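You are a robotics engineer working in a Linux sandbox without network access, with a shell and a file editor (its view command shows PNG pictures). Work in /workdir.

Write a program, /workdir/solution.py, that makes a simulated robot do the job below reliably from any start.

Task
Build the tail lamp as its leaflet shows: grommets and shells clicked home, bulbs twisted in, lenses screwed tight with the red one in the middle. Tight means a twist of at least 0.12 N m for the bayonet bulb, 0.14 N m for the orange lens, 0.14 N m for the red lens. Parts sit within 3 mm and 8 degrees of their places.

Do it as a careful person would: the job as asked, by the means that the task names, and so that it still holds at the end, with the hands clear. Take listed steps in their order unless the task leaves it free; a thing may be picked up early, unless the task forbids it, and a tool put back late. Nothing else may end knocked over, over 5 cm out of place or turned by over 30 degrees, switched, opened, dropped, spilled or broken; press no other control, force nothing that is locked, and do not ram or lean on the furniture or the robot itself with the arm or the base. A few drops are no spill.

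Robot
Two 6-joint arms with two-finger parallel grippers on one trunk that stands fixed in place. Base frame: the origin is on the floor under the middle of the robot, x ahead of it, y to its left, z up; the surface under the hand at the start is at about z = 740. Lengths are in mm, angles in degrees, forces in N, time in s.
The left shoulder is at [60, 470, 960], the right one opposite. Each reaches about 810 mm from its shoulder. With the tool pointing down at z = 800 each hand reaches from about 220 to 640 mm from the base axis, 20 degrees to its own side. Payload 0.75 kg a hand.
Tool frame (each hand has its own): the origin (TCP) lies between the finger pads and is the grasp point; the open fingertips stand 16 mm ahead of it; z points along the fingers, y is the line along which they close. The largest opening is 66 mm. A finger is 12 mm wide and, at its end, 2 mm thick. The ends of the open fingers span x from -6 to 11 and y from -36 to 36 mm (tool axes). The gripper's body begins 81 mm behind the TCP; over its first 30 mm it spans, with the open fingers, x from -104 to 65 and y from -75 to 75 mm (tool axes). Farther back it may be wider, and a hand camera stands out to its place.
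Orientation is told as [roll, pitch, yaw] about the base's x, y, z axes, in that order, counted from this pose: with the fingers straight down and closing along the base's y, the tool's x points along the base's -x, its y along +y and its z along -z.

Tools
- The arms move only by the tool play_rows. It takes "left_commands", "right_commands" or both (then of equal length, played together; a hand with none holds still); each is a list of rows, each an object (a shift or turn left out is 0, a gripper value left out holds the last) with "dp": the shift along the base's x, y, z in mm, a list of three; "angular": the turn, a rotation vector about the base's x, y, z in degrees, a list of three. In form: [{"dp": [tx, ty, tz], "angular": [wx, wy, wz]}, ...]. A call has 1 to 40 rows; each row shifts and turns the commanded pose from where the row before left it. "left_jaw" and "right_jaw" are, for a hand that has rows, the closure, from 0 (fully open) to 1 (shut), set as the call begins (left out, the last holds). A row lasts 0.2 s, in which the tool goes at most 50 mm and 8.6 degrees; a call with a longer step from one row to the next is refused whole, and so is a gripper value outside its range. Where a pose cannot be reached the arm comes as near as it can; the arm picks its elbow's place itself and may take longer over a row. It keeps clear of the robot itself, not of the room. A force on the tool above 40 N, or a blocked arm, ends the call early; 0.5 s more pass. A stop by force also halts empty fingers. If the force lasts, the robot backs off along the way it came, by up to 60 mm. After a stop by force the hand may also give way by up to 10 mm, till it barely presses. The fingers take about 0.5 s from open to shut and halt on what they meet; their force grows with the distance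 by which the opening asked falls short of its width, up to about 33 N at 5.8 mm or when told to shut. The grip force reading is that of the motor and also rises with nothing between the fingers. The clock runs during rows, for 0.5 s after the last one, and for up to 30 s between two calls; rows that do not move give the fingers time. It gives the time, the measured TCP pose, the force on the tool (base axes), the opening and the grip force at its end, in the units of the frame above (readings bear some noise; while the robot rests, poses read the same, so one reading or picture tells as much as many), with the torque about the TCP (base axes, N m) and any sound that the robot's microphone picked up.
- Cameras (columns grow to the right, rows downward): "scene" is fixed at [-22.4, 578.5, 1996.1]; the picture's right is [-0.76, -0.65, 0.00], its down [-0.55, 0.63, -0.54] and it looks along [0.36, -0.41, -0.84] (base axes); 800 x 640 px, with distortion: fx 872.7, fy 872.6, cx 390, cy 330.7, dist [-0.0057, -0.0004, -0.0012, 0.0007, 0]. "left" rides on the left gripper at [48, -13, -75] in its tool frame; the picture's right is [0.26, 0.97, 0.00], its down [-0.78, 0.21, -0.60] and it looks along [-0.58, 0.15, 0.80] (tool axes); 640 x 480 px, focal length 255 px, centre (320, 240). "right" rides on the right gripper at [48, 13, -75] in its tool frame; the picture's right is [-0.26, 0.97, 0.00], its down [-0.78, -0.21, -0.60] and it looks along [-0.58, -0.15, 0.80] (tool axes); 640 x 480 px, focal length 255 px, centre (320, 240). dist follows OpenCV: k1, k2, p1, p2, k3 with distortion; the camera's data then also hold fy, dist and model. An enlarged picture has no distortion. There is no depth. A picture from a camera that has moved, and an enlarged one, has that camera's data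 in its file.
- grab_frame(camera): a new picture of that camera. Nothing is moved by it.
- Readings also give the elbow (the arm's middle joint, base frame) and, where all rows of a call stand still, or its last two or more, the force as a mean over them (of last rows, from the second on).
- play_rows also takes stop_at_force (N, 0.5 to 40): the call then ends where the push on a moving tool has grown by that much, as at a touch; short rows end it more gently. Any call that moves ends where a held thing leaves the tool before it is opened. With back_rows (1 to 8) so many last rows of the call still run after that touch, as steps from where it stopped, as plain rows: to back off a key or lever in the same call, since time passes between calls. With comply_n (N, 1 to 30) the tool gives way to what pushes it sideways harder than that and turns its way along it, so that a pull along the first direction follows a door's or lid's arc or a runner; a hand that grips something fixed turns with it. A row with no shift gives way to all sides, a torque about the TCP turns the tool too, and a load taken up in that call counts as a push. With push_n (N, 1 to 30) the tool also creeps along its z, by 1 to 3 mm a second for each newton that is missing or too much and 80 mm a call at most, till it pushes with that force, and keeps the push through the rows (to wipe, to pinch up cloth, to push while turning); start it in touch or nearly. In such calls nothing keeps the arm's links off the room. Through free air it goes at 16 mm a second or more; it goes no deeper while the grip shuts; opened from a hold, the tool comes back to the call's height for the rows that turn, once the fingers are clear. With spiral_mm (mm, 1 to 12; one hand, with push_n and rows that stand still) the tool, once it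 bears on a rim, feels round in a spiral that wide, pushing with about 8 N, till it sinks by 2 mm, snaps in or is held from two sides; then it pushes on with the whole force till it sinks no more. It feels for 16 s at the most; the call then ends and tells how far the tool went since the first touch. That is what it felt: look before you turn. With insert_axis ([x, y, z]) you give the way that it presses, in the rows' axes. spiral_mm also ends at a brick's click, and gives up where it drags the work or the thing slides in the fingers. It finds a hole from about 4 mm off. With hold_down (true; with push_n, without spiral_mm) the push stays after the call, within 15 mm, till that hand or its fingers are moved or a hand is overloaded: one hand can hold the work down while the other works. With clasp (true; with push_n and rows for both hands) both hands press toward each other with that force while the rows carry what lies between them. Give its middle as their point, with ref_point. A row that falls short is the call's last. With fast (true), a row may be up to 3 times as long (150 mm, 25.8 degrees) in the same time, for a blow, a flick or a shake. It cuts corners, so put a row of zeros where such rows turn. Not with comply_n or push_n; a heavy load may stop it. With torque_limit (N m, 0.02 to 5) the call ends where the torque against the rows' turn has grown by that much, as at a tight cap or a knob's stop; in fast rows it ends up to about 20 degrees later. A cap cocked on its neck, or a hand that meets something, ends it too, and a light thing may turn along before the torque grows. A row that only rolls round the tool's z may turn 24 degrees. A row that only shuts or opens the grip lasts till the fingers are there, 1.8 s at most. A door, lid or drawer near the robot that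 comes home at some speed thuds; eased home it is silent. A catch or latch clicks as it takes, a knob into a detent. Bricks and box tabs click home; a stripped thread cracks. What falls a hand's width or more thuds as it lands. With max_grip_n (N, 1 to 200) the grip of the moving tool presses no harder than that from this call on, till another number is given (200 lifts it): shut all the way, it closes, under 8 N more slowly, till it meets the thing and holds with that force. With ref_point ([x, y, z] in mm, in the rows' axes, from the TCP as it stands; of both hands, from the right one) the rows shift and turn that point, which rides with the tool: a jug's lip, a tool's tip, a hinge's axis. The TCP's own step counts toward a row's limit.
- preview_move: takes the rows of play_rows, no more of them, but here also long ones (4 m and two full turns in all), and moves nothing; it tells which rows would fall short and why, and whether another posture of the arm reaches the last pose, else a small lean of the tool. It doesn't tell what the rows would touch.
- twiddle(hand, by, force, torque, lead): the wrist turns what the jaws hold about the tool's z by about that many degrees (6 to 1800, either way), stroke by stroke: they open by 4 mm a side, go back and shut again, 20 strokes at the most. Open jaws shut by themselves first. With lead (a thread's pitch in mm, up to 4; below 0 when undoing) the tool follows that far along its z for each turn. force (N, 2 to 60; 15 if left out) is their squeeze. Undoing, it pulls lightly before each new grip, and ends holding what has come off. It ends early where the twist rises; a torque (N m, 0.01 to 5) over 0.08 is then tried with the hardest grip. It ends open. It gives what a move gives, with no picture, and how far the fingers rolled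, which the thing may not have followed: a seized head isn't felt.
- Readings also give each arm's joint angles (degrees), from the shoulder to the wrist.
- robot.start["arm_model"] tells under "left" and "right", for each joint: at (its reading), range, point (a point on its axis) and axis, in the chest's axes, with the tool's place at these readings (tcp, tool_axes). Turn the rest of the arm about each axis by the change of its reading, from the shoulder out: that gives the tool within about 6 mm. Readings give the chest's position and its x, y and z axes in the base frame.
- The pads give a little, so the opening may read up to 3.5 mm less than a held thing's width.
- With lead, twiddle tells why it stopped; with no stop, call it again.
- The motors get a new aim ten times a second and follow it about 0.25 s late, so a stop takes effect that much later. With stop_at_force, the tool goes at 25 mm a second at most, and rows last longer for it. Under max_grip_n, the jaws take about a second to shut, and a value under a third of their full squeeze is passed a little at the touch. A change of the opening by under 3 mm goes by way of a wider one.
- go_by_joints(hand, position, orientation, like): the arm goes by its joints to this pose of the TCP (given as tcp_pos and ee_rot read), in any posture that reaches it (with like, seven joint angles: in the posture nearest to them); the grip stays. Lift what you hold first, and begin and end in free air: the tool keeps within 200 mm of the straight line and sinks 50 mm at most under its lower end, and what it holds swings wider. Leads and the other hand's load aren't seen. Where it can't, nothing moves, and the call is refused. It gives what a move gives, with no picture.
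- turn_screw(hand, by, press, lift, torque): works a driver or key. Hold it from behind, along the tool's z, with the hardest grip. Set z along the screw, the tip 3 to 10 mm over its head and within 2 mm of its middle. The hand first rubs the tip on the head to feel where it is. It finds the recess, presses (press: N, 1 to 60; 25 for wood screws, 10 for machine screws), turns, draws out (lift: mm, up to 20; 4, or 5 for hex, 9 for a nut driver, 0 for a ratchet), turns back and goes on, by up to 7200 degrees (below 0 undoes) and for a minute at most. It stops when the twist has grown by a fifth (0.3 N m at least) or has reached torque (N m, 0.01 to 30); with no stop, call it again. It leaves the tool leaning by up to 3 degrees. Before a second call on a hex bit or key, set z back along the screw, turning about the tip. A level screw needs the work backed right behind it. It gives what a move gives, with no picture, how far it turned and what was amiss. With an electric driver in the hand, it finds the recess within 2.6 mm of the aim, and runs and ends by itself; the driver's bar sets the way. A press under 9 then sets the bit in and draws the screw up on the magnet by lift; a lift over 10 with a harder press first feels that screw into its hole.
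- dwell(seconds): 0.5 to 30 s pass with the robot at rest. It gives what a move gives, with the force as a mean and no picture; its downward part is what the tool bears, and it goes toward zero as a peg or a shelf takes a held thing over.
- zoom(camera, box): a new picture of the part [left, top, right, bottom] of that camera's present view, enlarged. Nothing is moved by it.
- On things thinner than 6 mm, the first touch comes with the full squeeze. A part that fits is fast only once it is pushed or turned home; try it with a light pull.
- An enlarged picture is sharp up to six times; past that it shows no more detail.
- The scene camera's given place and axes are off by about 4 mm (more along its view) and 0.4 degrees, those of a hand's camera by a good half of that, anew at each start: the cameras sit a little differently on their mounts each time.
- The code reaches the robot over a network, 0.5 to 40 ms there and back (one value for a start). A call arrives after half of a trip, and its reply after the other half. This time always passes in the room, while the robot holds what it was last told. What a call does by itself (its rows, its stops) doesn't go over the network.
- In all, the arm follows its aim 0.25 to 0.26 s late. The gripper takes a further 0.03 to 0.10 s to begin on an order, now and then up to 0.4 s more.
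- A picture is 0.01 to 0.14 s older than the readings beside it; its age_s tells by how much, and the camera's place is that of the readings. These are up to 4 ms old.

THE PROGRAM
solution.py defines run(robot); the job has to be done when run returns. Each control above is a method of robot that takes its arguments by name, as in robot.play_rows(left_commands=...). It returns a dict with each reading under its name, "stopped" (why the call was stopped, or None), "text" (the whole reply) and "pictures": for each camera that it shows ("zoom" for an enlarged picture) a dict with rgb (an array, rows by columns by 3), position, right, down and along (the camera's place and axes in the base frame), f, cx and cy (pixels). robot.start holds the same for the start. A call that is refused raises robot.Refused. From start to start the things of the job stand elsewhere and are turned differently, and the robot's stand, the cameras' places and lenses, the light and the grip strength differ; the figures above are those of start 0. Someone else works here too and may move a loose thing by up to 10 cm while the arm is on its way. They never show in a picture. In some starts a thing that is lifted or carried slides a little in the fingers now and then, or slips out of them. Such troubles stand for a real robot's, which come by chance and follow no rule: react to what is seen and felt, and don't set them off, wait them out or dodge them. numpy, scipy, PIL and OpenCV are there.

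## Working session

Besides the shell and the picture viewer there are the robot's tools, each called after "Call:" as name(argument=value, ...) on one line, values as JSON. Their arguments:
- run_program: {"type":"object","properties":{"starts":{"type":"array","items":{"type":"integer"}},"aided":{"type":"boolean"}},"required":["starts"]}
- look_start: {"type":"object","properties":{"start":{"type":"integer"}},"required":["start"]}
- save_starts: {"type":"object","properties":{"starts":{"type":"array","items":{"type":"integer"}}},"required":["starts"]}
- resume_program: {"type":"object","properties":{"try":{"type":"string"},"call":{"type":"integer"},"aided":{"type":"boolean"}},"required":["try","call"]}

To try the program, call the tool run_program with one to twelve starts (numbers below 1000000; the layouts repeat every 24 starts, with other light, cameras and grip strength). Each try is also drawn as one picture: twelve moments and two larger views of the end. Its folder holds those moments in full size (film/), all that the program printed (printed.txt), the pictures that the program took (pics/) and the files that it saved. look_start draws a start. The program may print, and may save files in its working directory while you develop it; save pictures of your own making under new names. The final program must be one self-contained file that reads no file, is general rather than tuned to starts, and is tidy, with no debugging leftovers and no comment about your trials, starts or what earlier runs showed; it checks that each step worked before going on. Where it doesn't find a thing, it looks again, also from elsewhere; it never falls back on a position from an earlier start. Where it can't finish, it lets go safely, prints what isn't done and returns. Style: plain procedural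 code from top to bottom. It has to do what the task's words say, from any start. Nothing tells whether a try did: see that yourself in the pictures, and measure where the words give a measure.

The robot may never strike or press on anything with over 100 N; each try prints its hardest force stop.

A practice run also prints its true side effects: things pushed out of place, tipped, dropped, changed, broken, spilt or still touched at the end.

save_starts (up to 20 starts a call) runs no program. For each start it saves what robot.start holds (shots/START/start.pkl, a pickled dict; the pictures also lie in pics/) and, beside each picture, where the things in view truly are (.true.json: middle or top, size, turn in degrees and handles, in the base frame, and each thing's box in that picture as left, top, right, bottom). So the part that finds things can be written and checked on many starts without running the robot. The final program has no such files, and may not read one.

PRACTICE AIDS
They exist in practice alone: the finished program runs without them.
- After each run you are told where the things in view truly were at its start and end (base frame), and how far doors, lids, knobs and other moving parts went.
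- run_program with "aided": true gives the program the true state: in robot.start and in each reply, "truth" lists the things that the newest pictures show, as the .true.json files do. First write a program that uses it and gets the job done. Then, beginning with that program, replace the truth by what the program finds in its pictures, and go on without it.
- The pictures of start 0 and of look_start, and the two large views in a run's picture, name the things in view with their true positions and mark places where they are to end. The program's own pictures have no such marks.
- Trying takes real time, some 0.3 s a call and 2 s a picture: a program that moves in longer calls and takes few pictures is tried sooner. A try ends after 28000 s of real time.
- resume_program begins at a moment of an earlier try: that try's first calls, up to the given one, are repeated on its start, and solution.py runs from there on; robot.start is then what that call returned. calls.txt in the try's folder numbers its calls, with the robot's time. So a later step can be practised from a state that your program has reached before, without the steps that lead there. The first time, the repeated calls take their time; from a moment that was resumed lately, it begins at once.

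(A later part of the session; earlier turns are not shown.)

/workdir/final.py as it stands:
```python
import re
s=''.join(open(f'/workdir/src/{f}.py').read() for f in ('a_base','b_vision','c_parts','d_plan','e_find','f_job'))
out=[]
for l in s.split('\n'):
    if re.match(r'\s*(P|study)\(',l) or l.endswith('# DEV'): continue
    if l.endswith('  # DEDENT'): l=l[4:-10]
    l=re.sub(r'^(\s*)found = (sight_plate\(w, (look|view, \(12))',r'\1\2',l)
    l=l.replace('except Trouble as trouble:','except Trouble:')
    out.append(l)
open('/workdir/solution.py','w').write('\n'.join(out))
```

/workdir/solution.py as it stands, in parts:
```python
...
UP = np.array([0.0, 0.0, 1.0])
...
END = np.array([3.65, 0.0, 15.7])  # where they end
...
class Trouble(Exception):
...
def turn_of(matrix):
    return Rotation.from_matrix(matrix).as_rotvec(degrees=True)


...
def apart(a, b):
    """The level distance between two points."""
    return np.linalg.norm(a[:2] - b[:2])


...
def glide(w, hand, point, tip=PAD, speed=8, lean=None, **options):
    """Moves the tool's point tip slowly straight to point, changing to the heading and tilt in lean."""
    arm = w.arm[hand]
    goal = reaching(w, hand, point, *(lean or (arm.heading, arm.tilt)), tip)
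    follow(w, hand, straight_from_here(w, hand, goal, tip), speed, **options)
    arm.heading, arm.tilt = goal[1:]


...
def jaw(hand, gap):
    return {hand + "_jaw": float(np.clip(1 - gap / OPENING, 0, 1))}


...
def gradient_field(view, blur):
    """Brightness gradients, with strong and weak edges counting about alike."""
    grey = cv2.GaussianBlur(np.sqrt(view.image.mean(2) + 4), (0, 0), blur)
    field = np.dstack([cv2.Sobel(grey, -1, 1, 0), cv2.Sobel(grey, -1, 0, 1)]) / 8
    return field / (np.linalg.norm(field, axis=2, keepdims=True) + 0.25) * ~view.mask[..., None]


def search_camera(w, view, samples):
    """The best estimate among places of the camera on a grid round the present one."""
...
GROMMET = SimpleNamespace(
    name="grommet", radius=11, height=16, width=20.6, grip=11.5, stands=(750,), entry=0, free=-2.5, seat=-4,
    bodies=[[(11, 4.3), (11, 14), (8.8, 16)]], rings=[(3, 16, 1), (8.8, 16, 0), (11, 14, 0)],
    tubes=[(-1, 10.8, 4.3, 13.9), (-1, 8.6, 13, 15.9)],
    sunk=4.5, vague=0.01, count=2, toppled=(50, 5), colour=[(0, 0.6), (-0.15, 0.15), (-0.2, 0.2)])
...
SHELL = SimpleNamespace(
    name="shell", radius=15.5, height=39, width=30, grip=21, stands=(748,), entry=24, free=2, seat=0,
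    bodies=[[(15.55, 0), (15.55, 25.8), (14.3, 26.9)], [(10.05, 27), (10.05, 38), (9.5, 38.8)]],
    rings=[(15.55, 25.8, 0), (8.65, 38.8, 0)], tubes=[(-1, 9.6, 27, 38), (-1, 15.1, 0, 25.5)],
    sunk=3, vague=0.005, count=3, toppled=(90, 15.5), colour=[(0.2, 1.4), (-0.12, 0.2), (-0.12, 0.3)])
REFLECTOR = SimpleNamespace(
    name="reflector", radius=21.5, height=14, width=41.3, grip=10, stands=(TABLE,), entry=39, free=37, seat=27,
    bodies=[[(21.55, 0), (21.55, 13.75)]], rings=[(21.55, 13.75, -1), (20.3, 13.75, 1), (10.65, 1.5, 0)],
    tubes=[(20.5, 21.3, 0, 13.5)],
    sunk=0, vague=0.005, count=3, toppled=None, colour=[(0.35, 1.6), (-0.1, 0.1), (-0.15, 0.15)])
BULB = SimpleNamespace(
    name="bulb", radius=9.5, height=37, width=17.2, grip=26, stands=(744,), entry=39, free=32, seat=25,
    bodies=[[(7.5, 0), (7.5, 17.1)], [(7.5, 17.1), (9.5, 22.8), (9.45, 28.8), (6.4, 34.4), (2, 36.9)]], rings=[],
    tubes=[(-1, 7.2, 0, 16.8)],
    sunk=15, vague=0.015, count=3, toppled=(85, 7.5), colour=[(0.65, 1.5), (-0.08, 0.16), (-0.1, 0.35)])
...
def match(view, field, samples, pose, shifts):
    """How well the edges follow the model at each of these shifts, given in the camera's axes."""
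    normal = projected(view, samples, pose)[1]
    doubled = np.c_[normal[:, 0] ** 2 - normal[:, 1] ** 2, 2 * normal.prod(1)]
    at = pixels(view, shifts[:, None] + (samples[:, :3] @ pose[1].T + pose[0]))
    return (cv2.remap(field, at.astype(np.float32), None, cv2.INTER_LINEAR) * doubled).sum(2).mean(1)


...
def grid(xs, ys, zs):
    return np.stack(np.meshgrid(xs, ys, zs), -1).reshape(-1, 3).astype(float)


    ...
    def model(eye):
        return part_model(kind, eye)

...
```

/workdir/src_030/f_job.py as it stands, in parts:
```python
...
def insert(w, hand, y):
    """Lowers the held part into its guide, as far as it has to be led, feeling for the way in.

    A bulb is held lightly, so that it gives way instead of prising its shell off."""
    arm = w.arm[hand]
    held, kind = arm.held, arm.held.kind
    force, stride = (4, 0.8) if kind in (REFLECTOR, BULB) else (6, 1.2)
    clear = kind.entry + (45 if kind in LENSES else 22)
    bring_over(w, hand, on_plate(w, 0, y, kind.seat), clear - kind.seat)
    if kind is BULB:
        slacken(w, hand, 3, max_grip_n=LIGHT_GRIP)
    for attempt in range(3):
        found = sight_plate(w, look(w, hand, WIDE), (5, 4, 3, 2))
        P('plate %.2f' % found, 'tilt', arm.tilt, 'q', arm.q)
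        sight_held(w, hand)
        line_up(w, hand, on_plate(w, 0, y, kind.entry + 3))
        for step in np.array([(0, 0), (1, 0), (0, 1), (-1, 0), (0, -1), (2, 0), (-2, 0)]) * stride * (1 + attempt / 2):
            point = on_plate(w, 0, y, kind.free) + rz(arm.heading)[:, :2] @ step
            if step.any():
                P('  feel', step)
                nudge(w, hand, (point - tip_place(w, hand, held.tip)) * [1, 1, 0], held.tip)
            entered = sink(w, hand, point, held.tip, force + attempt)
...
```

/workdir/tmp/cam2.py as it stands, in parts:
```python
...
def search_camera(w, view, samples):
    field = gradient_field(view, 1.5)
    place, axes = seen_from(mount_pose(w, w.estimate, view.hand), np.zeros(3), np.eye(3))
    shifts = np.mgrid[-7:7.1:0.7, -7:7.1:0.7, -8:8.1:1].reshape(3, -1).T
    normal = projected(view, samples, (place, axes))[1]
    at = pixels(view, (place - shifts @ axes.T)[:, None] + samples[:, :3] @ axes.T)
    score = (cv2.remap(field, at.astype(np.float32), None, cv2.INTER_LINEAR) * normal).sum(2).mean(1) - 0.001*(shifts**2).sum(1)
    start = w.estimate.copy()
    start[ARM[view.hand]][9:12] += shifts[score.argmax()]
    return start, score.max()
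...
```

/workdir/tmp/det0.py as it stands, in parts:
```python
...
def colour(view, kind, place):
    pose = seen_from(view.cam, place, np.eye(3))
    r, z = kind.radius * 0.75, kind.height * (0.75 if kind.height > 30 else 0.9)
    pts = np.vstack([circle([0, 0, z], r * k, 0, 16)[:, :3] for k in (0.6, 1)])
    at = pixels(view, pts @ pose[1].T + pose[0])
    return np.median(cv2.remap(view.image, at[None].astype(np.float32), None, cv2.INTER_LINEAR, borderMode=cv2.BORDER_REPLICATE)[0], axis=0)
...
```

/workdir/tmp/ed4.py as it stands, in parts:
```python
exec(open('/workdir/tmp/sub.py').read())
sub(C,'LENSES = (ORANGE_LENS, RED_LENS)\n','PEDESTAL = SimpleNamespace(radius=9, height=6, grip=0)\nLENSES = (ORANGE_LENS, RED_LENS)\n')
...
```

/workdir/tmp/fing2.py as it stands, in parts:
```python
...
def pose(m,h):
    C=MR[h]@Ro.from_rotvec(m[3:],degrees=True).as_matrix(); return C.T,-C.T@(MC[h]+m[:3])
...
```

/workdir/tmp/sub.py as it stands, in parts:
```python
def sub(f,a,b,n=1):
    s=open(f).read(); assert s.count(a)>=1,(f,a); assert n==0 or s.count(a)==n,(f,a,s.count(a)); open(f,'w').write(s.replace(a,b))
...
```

```bash
cd /workdir && sed -n 1230,1583p solution.py
```

```text
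    take_stock(w, look(w, hand), KINDS["left" if place[1] > 0 else "right"])
    if clearance(w, hand_shape(open_gap(kind)), point, attitude(heading, plan.tilt)) < -1:
        return False
    glide(w, hand, point + 9 * UP, lean=(heading, plan.tilt), **jaw(hand, open_gap(kind)))
    approach(w, hand, point, within=0.7)
    if apart(tip_place(w, hand), point) < 3 and tip_place(w, hand)[2] < point[2] + 2.5:
        slacken(w, hand, 5, **jaw(hand, 0), max_grip_n=GRIP)
        if abs(arm.gap - kind.width) < 3:
            tcp, axes = true_pose(w.estimate, hand, arm.q)
            arm.held = SimpleNamespace(kind=kind, tip=(place - tcp) @ axes * [1, 0, 1], roll=0.0,
                                       tilt=arm.tilt + part.lean * np.cos(np.radians(heading - part.toward)))
            w.loose = without(w.loose, part)
            lift(w, hand)
            return True
        let_go(w, hand, open_gap(kind))
    leave(w, hand, top_of(part))
    return False


def overhang(arm):
    """How far the held part's rim hangs below the middle of its underside."""
    return arm.held.kind.radius * abs(np.sin(np.radians(arm.held.tilt - arm.tilt)))


def best_stand(w, hand, goal, slant):
    """The merit, heading and tilt of the best way to hold the held part at goal, upright but for at most slant."""
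    held = w.arm[hand].held
    ways = [best_hold(w, hand, thing(held.kind, goal), held.tilt + more) for more in np.linspace(-slant, slant, 9)]
    return max((merit - abs(tilt - held.tilt), heading, tilt) for merit, heading, tilt in ways)


def bring_over(w, hand, goal, rise, slant=8):
    """Carries the held part to so high above goal."""
    arm = w.arm[hand]
    merit, heading, tilt = best_stand(w, hand, goal, slant)
    if merit == -np.inf:
        raise Trouble("the %s has turned in the fingers" % arm.held.kind.name)
    carry(w, hand, *reaching(w, hand, goal + rise * UP, heading, tilt, arm.held.tip), arm.held.tip,
          level=level_over(w) + overhang(arm))
    still_holding(w, hand)


def line_up(w, hand, point):
    """Brings the held part's underside upright onto point, looking at it till it sits still."""
    arm = w.arm[hand]
    held = arm.held
    for _ in range(3):
        glide(w, hand, point + 6 * UP, held.tip, lean=(arm.heading, held.tilt))
        approach(w, hand, point, held.tip, within=0.5)
        still_holding(w, hand)
        shift = sight_held(w, hand)[0] if held.kind.vague < 0.02 else 0
        if shift < 1.2:
            break
    if shift > 0.3:
        approach(w, hand, point, held.tip, within=0.5)


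def sink(w, hand, point, tip, force, steer=0.75):
    """Lowers tip to point, or till it bears with this force; gives by how much it fell short."""
    for _ in range(20):
        error = point - tip_place(w, hand, tip)
        if error[2] > -0.6 or w.arm[hand].load > force:
            break
        aside = np.linalg.norm(error[:2])
        down = np.clip(error[2], -2.5 if aside < 1 else -1.2, -1.2)
        nudge(w, hand, np.r_[error[:2] * np.clip(1 - 0.3 / (aside + 1e-6), 0, steer), down], tip)
    return -error[2]


def set_down(w, hand, spot):
    """Stands the held part on the table; where the arm cannot hold it upright, it tips home as it is let go."""
    arm, held = w.arm[hand], w.arm[hand].held
    for _ in range(2):
        bring_over(w, hand, spot, 35, slant_of(held.kind) + 3)
        if sight_held(w, hand)[0] < 2.5:
            break
    approach(w, hand, spot + (overhang(arm) + 5) * UP, held.tip, within=1.5)
    sink(w, hand, spot + (overhang(arm) - 1.5) * UP, held.tip, 5, steer=0)
    let_go(w, hand, open_gap(held.kind))
    w.loose.append(thing(held.kind, spot))
    leave(w, hand, TABLE + held.kind.height)


def fetch(w, kind, goal):
    """Takes up a part of this kind in such a way that it can be put at goal; gives the hand."""
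    for _ in range(7):
        if not any(part.kind is kind for part in w.loose):
            for hand in sorted(HANDS, key=lambda hand: hand != w.working):
                if missing(w, kind) > 0:
                    survey(w, hand, [kind], tip_place(w, w.working), stray=True)
        if not any(part.kind is kind for part in w.loose):
            raise Trouble("no %s was found" % kind.name)
        plan = plan_fetch(w, kind, goal)
        if plan is None:
            raise Trouble("no %s can be reached" % kind.name)
        call_on(w, plan.hand)
        if grasp(w, plan):
            if plan.goal is goal:
                return plan.hand
            set_down(w, plan.hand, plan.goal)
    raise Trouble("no %s could be picked up" % kind.name)


def insert(w, hand, y):
    """Lowers the held part into its guide, as far as it has to be led, feeling for the way in.

    What goes onto a shell is held lightly, so that it gives way instead of prising the shell off."""
    arm = w.arm[hand]
    held, kind = arm.held, arm.held.kind
    force, stride = (4, 0.8) if kind in (REFLECTOR, BULB) else (6, 1.2)
    leeway = 0.8 if kind in (GROMMET, REFLECTOR) else 1.8
    clear = kind.entry + (45 if kind in LENSES else 22)
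    bring_over(w, hand, on_plate(w, 0, y, kind.seat), clear - kind.seat)
    if kind in (REFLECTOR, BULB):
        slacken(w, hand, 3, max_grip_n=LIGHT_GRIP)
    for attempt in range(3):
        sight_plate(w, look(w, hand, WIDE), (5, 4, 3, 2))
        if sight_held(w, hand)[1] < 0.5:
            raise Trouble("the %s is askew in the fingers" % kind.name)
        if kind in LENSES:
            approach(w, hand, on_plate(w, 0, y, REFLECTOR.seat + REFLECTOR.height + 4), held.tip, within=1.2)
        line_up(w, hand, on_plate(w, 0, y, kind.entry + 3))
        for step in np.array([(0, 0), (1, 0), (0, 1), (-1, 0), (0, -1), (2, 0), (-2, 0)]) * stride * (1 + attempt / 2):
            point = on_plate(w, 0, y, kind.free) + rz(arm.heading)[:, :2] @ step
            if step.any():
                if kind is GROMMET:
                    slacken(w, hand)
                nudge(w, hand, (point - tip_place(w, hand, held.tip)) * [1, 1, 0], held.tip)
            entered = sink(w, hand, point, held.tip, force + attempt) < leeway
            still_holding(w, hand)
            if entered and kind is BULB:
                sight_held(w, hand)
                entered = sink(w, hand, point, held.tip, force + attempt) < leeway
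            if entered:
                return
        glide(w, hand, on_plate(w, 0, y, clear), held.tip)
    raise Trouble("the %s does not go in" % kind.name)


def push_till_click(w, hand, tip, snaps):
    while w.snaps == snaps and w.arm[hand].load < 18 and tip_place(w, hand)[2] > PLATE_TOP + 8:
        push(w, hand, 2.5, tip)


def check_seated(w, hand, kind, y, doubtful=False):
    """Counts a part as built if a close look shows it in its place."""
    part = thing(kind, on_plate(w, 0, y, kind.seat))
    seen, view = locate(w, hand, [part])
    in_place = seen.merit - apart(seen.place, part.place) / 10 > 0.86 and abs(seen.place[2] - part.place[2]) < 5
    if in_place and not (doubtful and (seen.merit < 1.08 or looks_empty(w, view, part))):
        part.y = y
        w.built.append(part)


def check_cocked(w, hand, y):
    """Counts a grommet as loose if a close look shows it standing or leaning on the rim of its hole."""
    part = thing(GROMMET, on_plate(w, 0, y, 0))
    seen = locate(w, hand, [part] + leaning(part, 14, -1) + leaning(part, 28, 0) + leaning(part, *GROMMET.toppled))[0]
    if seen.merit > 1:
        w.loose.append(seen)


def built(w, kind, y):
    return next((part for part in w.built if part.kind is kind and part.y == y), None)


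def put_in(w, kind, y):
    """Puts one part in its place on the plate, unless a part that is unaccounted for is already there."""
    top = on_plate(w, 0, y, kind.seat + kind.height)
    if not built(w, kind, y) and missing(w, kind) > 0:
        check_seated(w, come_above(w, top), kind, y, doubtful=True)
        if kind is GROMMET and not built(w, kind, y):
            check_cocked(w, w.working, y)
    if built(w, kind, y):
        return
    hand = fetch(w, kind, on_plate(w, 0, y, kind.seat))
    snaps = w.snaps
    insert(w, hand, y)
    if kind is SHELL:
        push_till_click(w, hand, w.arm[hand].held.tip, snaps)
    if w.popped and kind in LENSES:
        raise Trouble("a shell came loose under the lens")
    let_go(w, hand, open_gap(kind))
    leave(w, hand, top[2])
    w.clicked[kind.name, y] = w.snaps > snaps
    check_seated(w, hand, kind, y)
    if not built(w, kind, y):
        raise Trouble("the %s is not in its place" % kind.name)


# ---------------------------------------------------------------- pressing and twisting

def plan_stroke(w, point, spans):
    """The hand, the first heading, the span and the tilt for turning a part at point."""
    ways = [(span - 6 * tilt, hand, bearing(hand, point) + span / 2, span, tilt)
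            for span in spans for hand in HANDS for tilt in range(35)]
    for _, hand, first, span, tilt in sorted(ways, reverse=True):
        if all(within_reach(joints_for(w, hand, point + 4 * UP, first - turn, tilt)) for turn in (0, span / 2, span)):
            return hand, first, span, tilt
    raise Trouble("a socket is out of reach")


def come_over(w, hand, point, heading, tilt):
    """Brings the open hand to a point over the plate and takes the plate's bearings anew."""
    call_on(w, hand)
    carry(w, hand, point, heading, tilt, level=level_over(w) + 10, **jaw(hand, OPENING))
    sight_plate(w, look(w, hand, WIDE), (5, 4, 3, 2))


def come_above(w, top):
    """Brings the hand that can stand most upright there above a part's top; gives the hand."""
    hand, heading, _, tilt = plan_stroke(w, top + 4 * UP, [0])
    come_over(w, hand, top + 40 * UP, heading, tilt)
    return hand


def press(w, part):
    """Presses on a part's top with the fingertips; tells whether it clicked."""
    kind, hand, snaps = part.kind, w.working, w.snaps
    if apart(tip_place(w, hand), part.place) > 15 or w.arm[hand].tilt > 33:
        hand = come_above(w, part.place + kind.height * UP)
    top = on_plate(w, 0, part.y, kind.seat + kind.height)
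    glide(w, hand, top + 10 * UP, END, **jaw(hand, {GROMMET.name: 0, SHELL.name: 16.5, REFLECTOR.name: 39.5}[kind.name]))
    approach(w, hand, top + 3 * UP, END)
    sink(w, hand, top - 0.5 * UP, END, 4)
    push_till_click(w, hand, END, snaps)
    leave(w, hand, top[2] + 21 * (kind is REFLECTOR))
    return w.snaps > snaps


def click_home(w, kind, y):
    if not w.clicked.get((kind.name, y)) and not press(w, built(w, kind, y)):
        raise Trouble("the %s did not click" % kind.name)
    w.clicked[kind.name, y] = True


def mend(w, y):
    """Presses home again what was heard to come loose, beginning nearest to y."""
    for place in sorted(SOCKETS + HOLES, key=lambda place: abs(place - y)) * 2:
        part = built(w, REFLECTOR, place) or built(w, SHELL, place) or built(w, GROMMET, place)
        if w.popped and part and not any(built(w, kind, place) for kind in LENSES):
            press(w, part)
    if w.popped:
        raise Trouble("a part has come loose")


def tighten(w, kind, y):
    """Turns a part clockwise, stroke by stroke and bearing down lightly, till it resists enough."""
    spans, strokes, stride, pitch, torque = ((110, 100), 3, 10, 0, 0.2) if kind is BULB else ((150, 120, 100, 80), 12, 15, 2, 0.235)
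    height, gap = kind.seat + kind.grip + (kind is BULB), min(2 * kind.radius + 9, OPENING)
    hand, first, span, tilt = plan_stroke(w, on_plate(w, 0, y, height), spans)
    arm = w.arm[hand]
    come_over(w, hand, on_plate(w, 0, y, kind.seat + kind.height + 22), first, tilt)
    point = on_plate(w, 0, y, height)
    twists = [0, 0]
    for stroke in range(strokes):
        glide(w, hand, point + (3 if stroke else 8) * UP, lean=(first, tilt), **jaw(hand, gap))
        approach(w, hand, point, within=0.5)
        slacken(w, hand, 5, **jaw(hand, 0), max_grip_n=GRIP)
        if abs(arm.gap - kind.width) > 3:
            raise Trouble("the %s is not in its socket" % kind.name)
        tcp, axes = true_pose(w.estimate, hand, arm.q)
        tip = (point - tcp) @ axes * [1, 0, 1]
        axis, turn = tip_place(w, hand, tip), 0
        while turn < span and np.mean(twists[-2:]) < torque:
            turn = min(turn + (stride if twists[-1] < 0.13 else 6), span)
            squeeze = dict(jaw(hand, 0), max_grip_n=FULL_GRIP) if kind is BULB and twists[-1] > 0.1 else {}
            glide(w, hand, axis - pitch * turn / 360 * UP, tip, lean=(first - turn, tilt), lead=yielding(w, hand, 4.5),
                  **squeeze)
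            twists.append(arm.twist)
        let_go(w, hand, gap)
        if np.mean(twists[-2:]) >= torque:
            leave(w, hand, point[2] - kind.grip + kind.height)
            return
    raise Trouble("the %s does not get tight" % kind.name)


# ---------------------------------------------------------------- the job

def free_hand(w):
    """Gets the working hand clear and empty after a mishap."""
    hand = w.working
    arm, place = w.arm[hand], tip_place(w, hand)
    if not holding(w, hand):
        let_go(w, hand, min(arm.gap + 10, OPENING))
    glide(w, hand, np.r_[place[:2], max(place[2], level_over(w) + 15 + 45 * holding(w, hand))], speed=10)
    take_aim(w, hand)
    if holding(w, hand):
        spots = free_spots(w, arm.held.kind) or [np.array([300.0, 0.0, TABLE])]
        set_down(w, hand, max(spots, key=lambda spot: best_stand(w, hand, spot, slant_of(arm.held.kind))[0]))


def persist(w, step, kind, y):
    """Does a step, and tries it afresh after a mishap."""
    for attempt in range(4):
        try:
            if attempt:
                free_hand(w)
                mend(w, y)
            step(w, kind, y)
            return mend(w, y)
        except Trouble:
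            if attempt == 3:
                raise


def prepare(w):
    """Calibrates both arms on the plate and finds the parts."""
    for hand in HANDS:
        take_aim(w, hand)
    for hand in HANDS[::-1]:
        call_on(w, hand)
        calibrate(w, hand)
    for hand, centre in (("left", (440, 290)), ("right", (500, -240))):
        survey(w, hand, KINDS[hand], np.array(centre))
    w.holders = [thing(PEDESTAL, part.place) for part in w.loose if part.place[2] > TABLE]


def withdraw(w):
    """Puts down what is still held and takes the hand away."""
    for move in (free_hand, free_hand, lambda w: park(w, w.working)):
        try:
            if w.arm[w.working].held or move is not free_hand:
                move(w)
        except (Trouble, w.robot.Refused) as trouble:
            print("While withdrawing:", trouble)


def leaflet():
    """The steps in the leaflet's order: what to do, with which kind of part, and where on the plate."""
    lenses = list(zip((ORANGE_LENS, RED_LENS, ORANGE_LENS), SOCKETS))
    return ([(step, GROMMET, y) for y in HOLES[::-1] for step in (put_in, click_home)]
            + [(put_in, kind, y) for kind in (SPRING, DISC) for y in SOCKETS[::-1]]
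            + [(step, SHELL, y) for y in SOCKETS[::-1] for step in (put_in, click_home)]
            + [(put_in, kind, y) for kind in (REFLECTOR, BULB) for y in SOCKETS]
            + [(tighten, BULB, y) for y in SOCKETS]
            + [(put_in, kind, y) for kind, y in lenses]
            + [(tighten, kind, y) for kind, y in lenses[::-1]])


def run(robot):
    w, to_do = new_world(robot), leaflet()
    try:
        prepare(w)
        while to_do:
            persist(w, *to_do[0])
            to_do.pop(0)
        print("The tail lamp is built.")
    except (Trouble, robot.Refused) as trouble:
        print("Stopped:", trouble)
        for step, kind, y in to_do:
            side = "left" if y > 0 else "right" if y < 0 else "middle"
            print("Not done: %s the %s %s" % (step.__name__.replace("_", " "), side, kind.name))
    withdraw(w)
```

```bash
cd /workdir && diff -rq src src_039; cat tmp/sub.py; grep -nE '.{121,}' solution.py
```

```text
def sub(f,a,b,n=1):
    s=open(f).read(); assert s.count(a)>=1,(f,a); assert n==0 or s.count(a)==n,(f,a,s.count(a)); open(f,'w').write(s.replace(a,b))
def between(f,a,b,new):
    s=open(f).read(); i=s.index(a); j=s.index(b,i); open(f,'w').write(s[:i]+new+s[j:])
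A,B,C,D,E,F=[f'/workdir/src/{x}.py' for x in ('a_base','b_vision','c_parts','d_plan','e_find','f_job')]
173:    w = SimpleNamespace(robot=robot, arm={}, working="left", loose=[], built=[], holders=[], clicked={}, snaps=0, popped=0)
214:        rows = [{"dp": (b[0] - a[0]).tolist(), "angular": turn_of(b[1] @ a[1].T).tolist()} for a, b in zip(leg, leg[1:])]
535:    score = (cv2.remap(gradient_field(view, 1.5), at.astype(np.float32), None, cv2.INTER_LINEAR) * normal).sum(2).mean(1)
547:                                  w.estimate, w.spread, (3, 3, 2, 2), search_camera(w, bare, samples) if search else None)
828:        poses = [joints_for(w, hand, point + rise * UP, ahead + swing, tilt + more) for rise, more in ((0, 0), (0, -1), (45, -2))]
838:    """The merit, heading and tilt for taking a part so that it is upright, but for slant, when the hand has this tilt."""
856:                    best = SimpleNamespace(merit=least - cost, hand=hand, part=part, heading=heading, tilt=first, goal=goal)
864:    return [spot for spot in spots if all(apart(spot, other.place) > kind.radius + other.kind.radius + 32 for other in w.loose)
944:    return all(low < value < high for value, (low, high) in zip([colour.mean(), *-np.diff(np.log(colour))], kind.colour))
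1063:        merit = found + match(view, field, model(-pose[1].T @ pose[0]), pose, np.zeros((1, 3)))[0] - np.linalg.norm(x * cost)
1080:    merit, change = settle(view, model_of(part), pose_of, [3, 3, 2, 6, 3], [np.zeros(5)], grid(steps, steps, [0]), 0.004)
1111:    """Whether a spring's post shows no coils, or a bulb's socket the brown disc; their edges are much like the parts'."""
1129:    """Measures how the held part sits in the fingers; gives how far its underside has shifted and how well it is seen."""
1149:                            grid(np.arange(-5, 5.1, 0.7), [0], np.arange(-12, 5, 0.7)), [0.015, 0.02, 0.004, 0.004, 0.004, 1])
1452:    glide(w, hand, top + 10 * UP, END, **jaw(hand, {GROMMET.name: 0, SHELL.name: 16.5, REFLECTOR.name: 39.5}[kind.name]))
1478:    spans, strokes, stride, pitch, torque = ((110, 100), 3, 10, 0, 0.2) if kind is BULB else ((150, 120, 100, 80), 12, 15, 2, 0.235)
```

```bash
cd /workdir && cp solution.py tmp/before_wrap.py && python3 - <<'EOF'
exec(open('/workdir/tmp/sub.py').read())
sub(A,'''w = SimpleNamespace(robot=robot, arm={}, working="left", loose=[], built=[], holders=[], clicked={}, snaps=0, popped=0)''',
'''w = SimpleNamespace(robot=robot, arm={}, working="left", loose=[], built=[], holders=[],
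                        clicked={}, snaps=0, popped=0)''')
sub(A,'''turn_of(b[1] @ a[1].T).tolist()} for a, b in zip(leg, leg[1:])]''','''turn_of(b[1] @ a[1].T).tolist()}
                for a, b in zip(leg, leg[1:])]''')
sub(B,'''    score = (cv2.remap(gradient_field(view, 1.5), at.astype(np.float32), None, cv2.INTER_LINEAR) * normal).sum(2).mean(1)''',
'''    field = gradient_field(view, 1.5)
    score = (cv2.remap(field, at.astype(np.float32), None, cv2.INTER_LINEAR) * normal).sum(2).mean(1)''')
sub(B,'''w.estimate, w.spread, (3, 3, 2, 2), search_camera(w, bare, samples) if search else None)''',
'''w.estimate, w.spread, (3, 3, 2, 2),
                                  search_camera(w, bare, samples) if search else None)''')
sub(D,'''ahead + swing, tilt + more) for rise, more in ((0, 0), (0, -1), (45, -2))]''','''ahead + swing, tilt + more)
                 for rise, more in ((0, 0), (0, -1), (45, -2))]''')
sub(D,'''"""The merit, heading and tilt for taking a part so that it is upright, but for slant, when the hand has this tilt."""''',
'''"""The merit, heading and tilt for taking a part so that it is upright, but for slant, at this tilt."""''')
sub(D,'''best = SimpleNamespace(merit=least - cost, hand=hand, part=part, heading=heading, tilt=first, goal=goal)''',
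'''best = SimpleNamespace(merit=least - cost, hand=hand, part=part, heading=heading, tilt=first,
                                           goal=goal)''')
sub(D,'''    return [spot for spot in spots if all(apart(spot, other.place) > kind.radius + other.kind.radius + 32 for other in w.loose)''',
'''    return [spot for spot in spots
            if all(apart(spot, other.place) > kind.radius + other.kind.radius + 32 for other in w.loose)''')
sub(E,'''    return all(low < value < high for value, (low, high) in zip([colour.mean(), *-np.diff(np.log(colour))], kind.colour))''',
'''    values = [colour.mean(), *-np.diff(np.log(colour))]
    return all(low < value < high for value, (low, high) in zip(values, kind.colour))''')
sub(E,'''        merit = found + match(view, field, model(-pose[1].T @ pose[0]), pose, np.zeros((1, 3)))[0] - np.linalg.norm(x * cost)
''','''        follows = match(view, field, model(-pose[1].T @ pose[0]), pose, np.zeros((1, 3)))[0]
        merit = found + follows - np.linalg.norm(x * cost)
''')
sub(E,'''[3, 3, 2, 6, 3], [np.zeros(5)], grid(steps, steps, [0]), 0.004)''','''[3, 3, 2, 6, 3], [np.zeros(5)],
                           grid(steps, steps, [0]), 0.004)''')
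sub(E,'''"""Whether a spring's post shows no coils, or a bulb's socket the brown disc; their edges are much like the parts'."""''',
'''"""Whether a spring's post shows no coils, or a bulb's socket the brown disc; edges alone don't tell."""''')
sub(E,'''"""Measures how the held part sits in the fingers; gives how far its underside has shifted and how well it is seen."""''',
'''"""Measures how the held part sits in the fingers; gives how far it has shifted and how well it is seen."""''')
sub(E,'''np.arange(-12, 5, 0.7)), [0.015, 0.02, 0.004, 0.004, 0.004, 1])''','''np.arange(-12, 5, 0.7)),
                            [0.015, 0.02, 0.004, 0.004, 0.004, 1])''')
sub(F,'''    glide(w, hand, top + 10 * UP, END, **jaw(hand, {GROMMET.name: 0, SHELL.name: 16.5, REFLECTOR.name: 39.5}[kind.name]))''',
'''    gap = {GROMMET.name: 0, SHELL.name: 16.5, REFLECTOR.name: 39.5}[kind.name]
    glide(w, hand, top + 10 * UP, END, **jaw(hand, gap))''')
sub(F,'''    spans, strokes, stride, pitch, torque = ((110, 100), 3, 10, 0, 0.2) if kind is BULB else ((150, 120, 100, 80), 12, 15, 2, 0.235)
''','''    if kind is BULB:
        spans, strokes, stride, pitch, torque = (110, 100), 3, 10, 0, 0.2
    else:
        spans, strokes, stride, pitch, torque = (150, 120, 100, 80), 12, 15, 2, 0.235
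''')
EOF
python3 final.py && grep -nE '.{121,}' solution.py; python3 -c "import solution" && diff tmp/before_wrap.py solution.py | grep -c '^>' ; grep -n "P(\|DEV\|study" solution.py | head
```

```text
31
```

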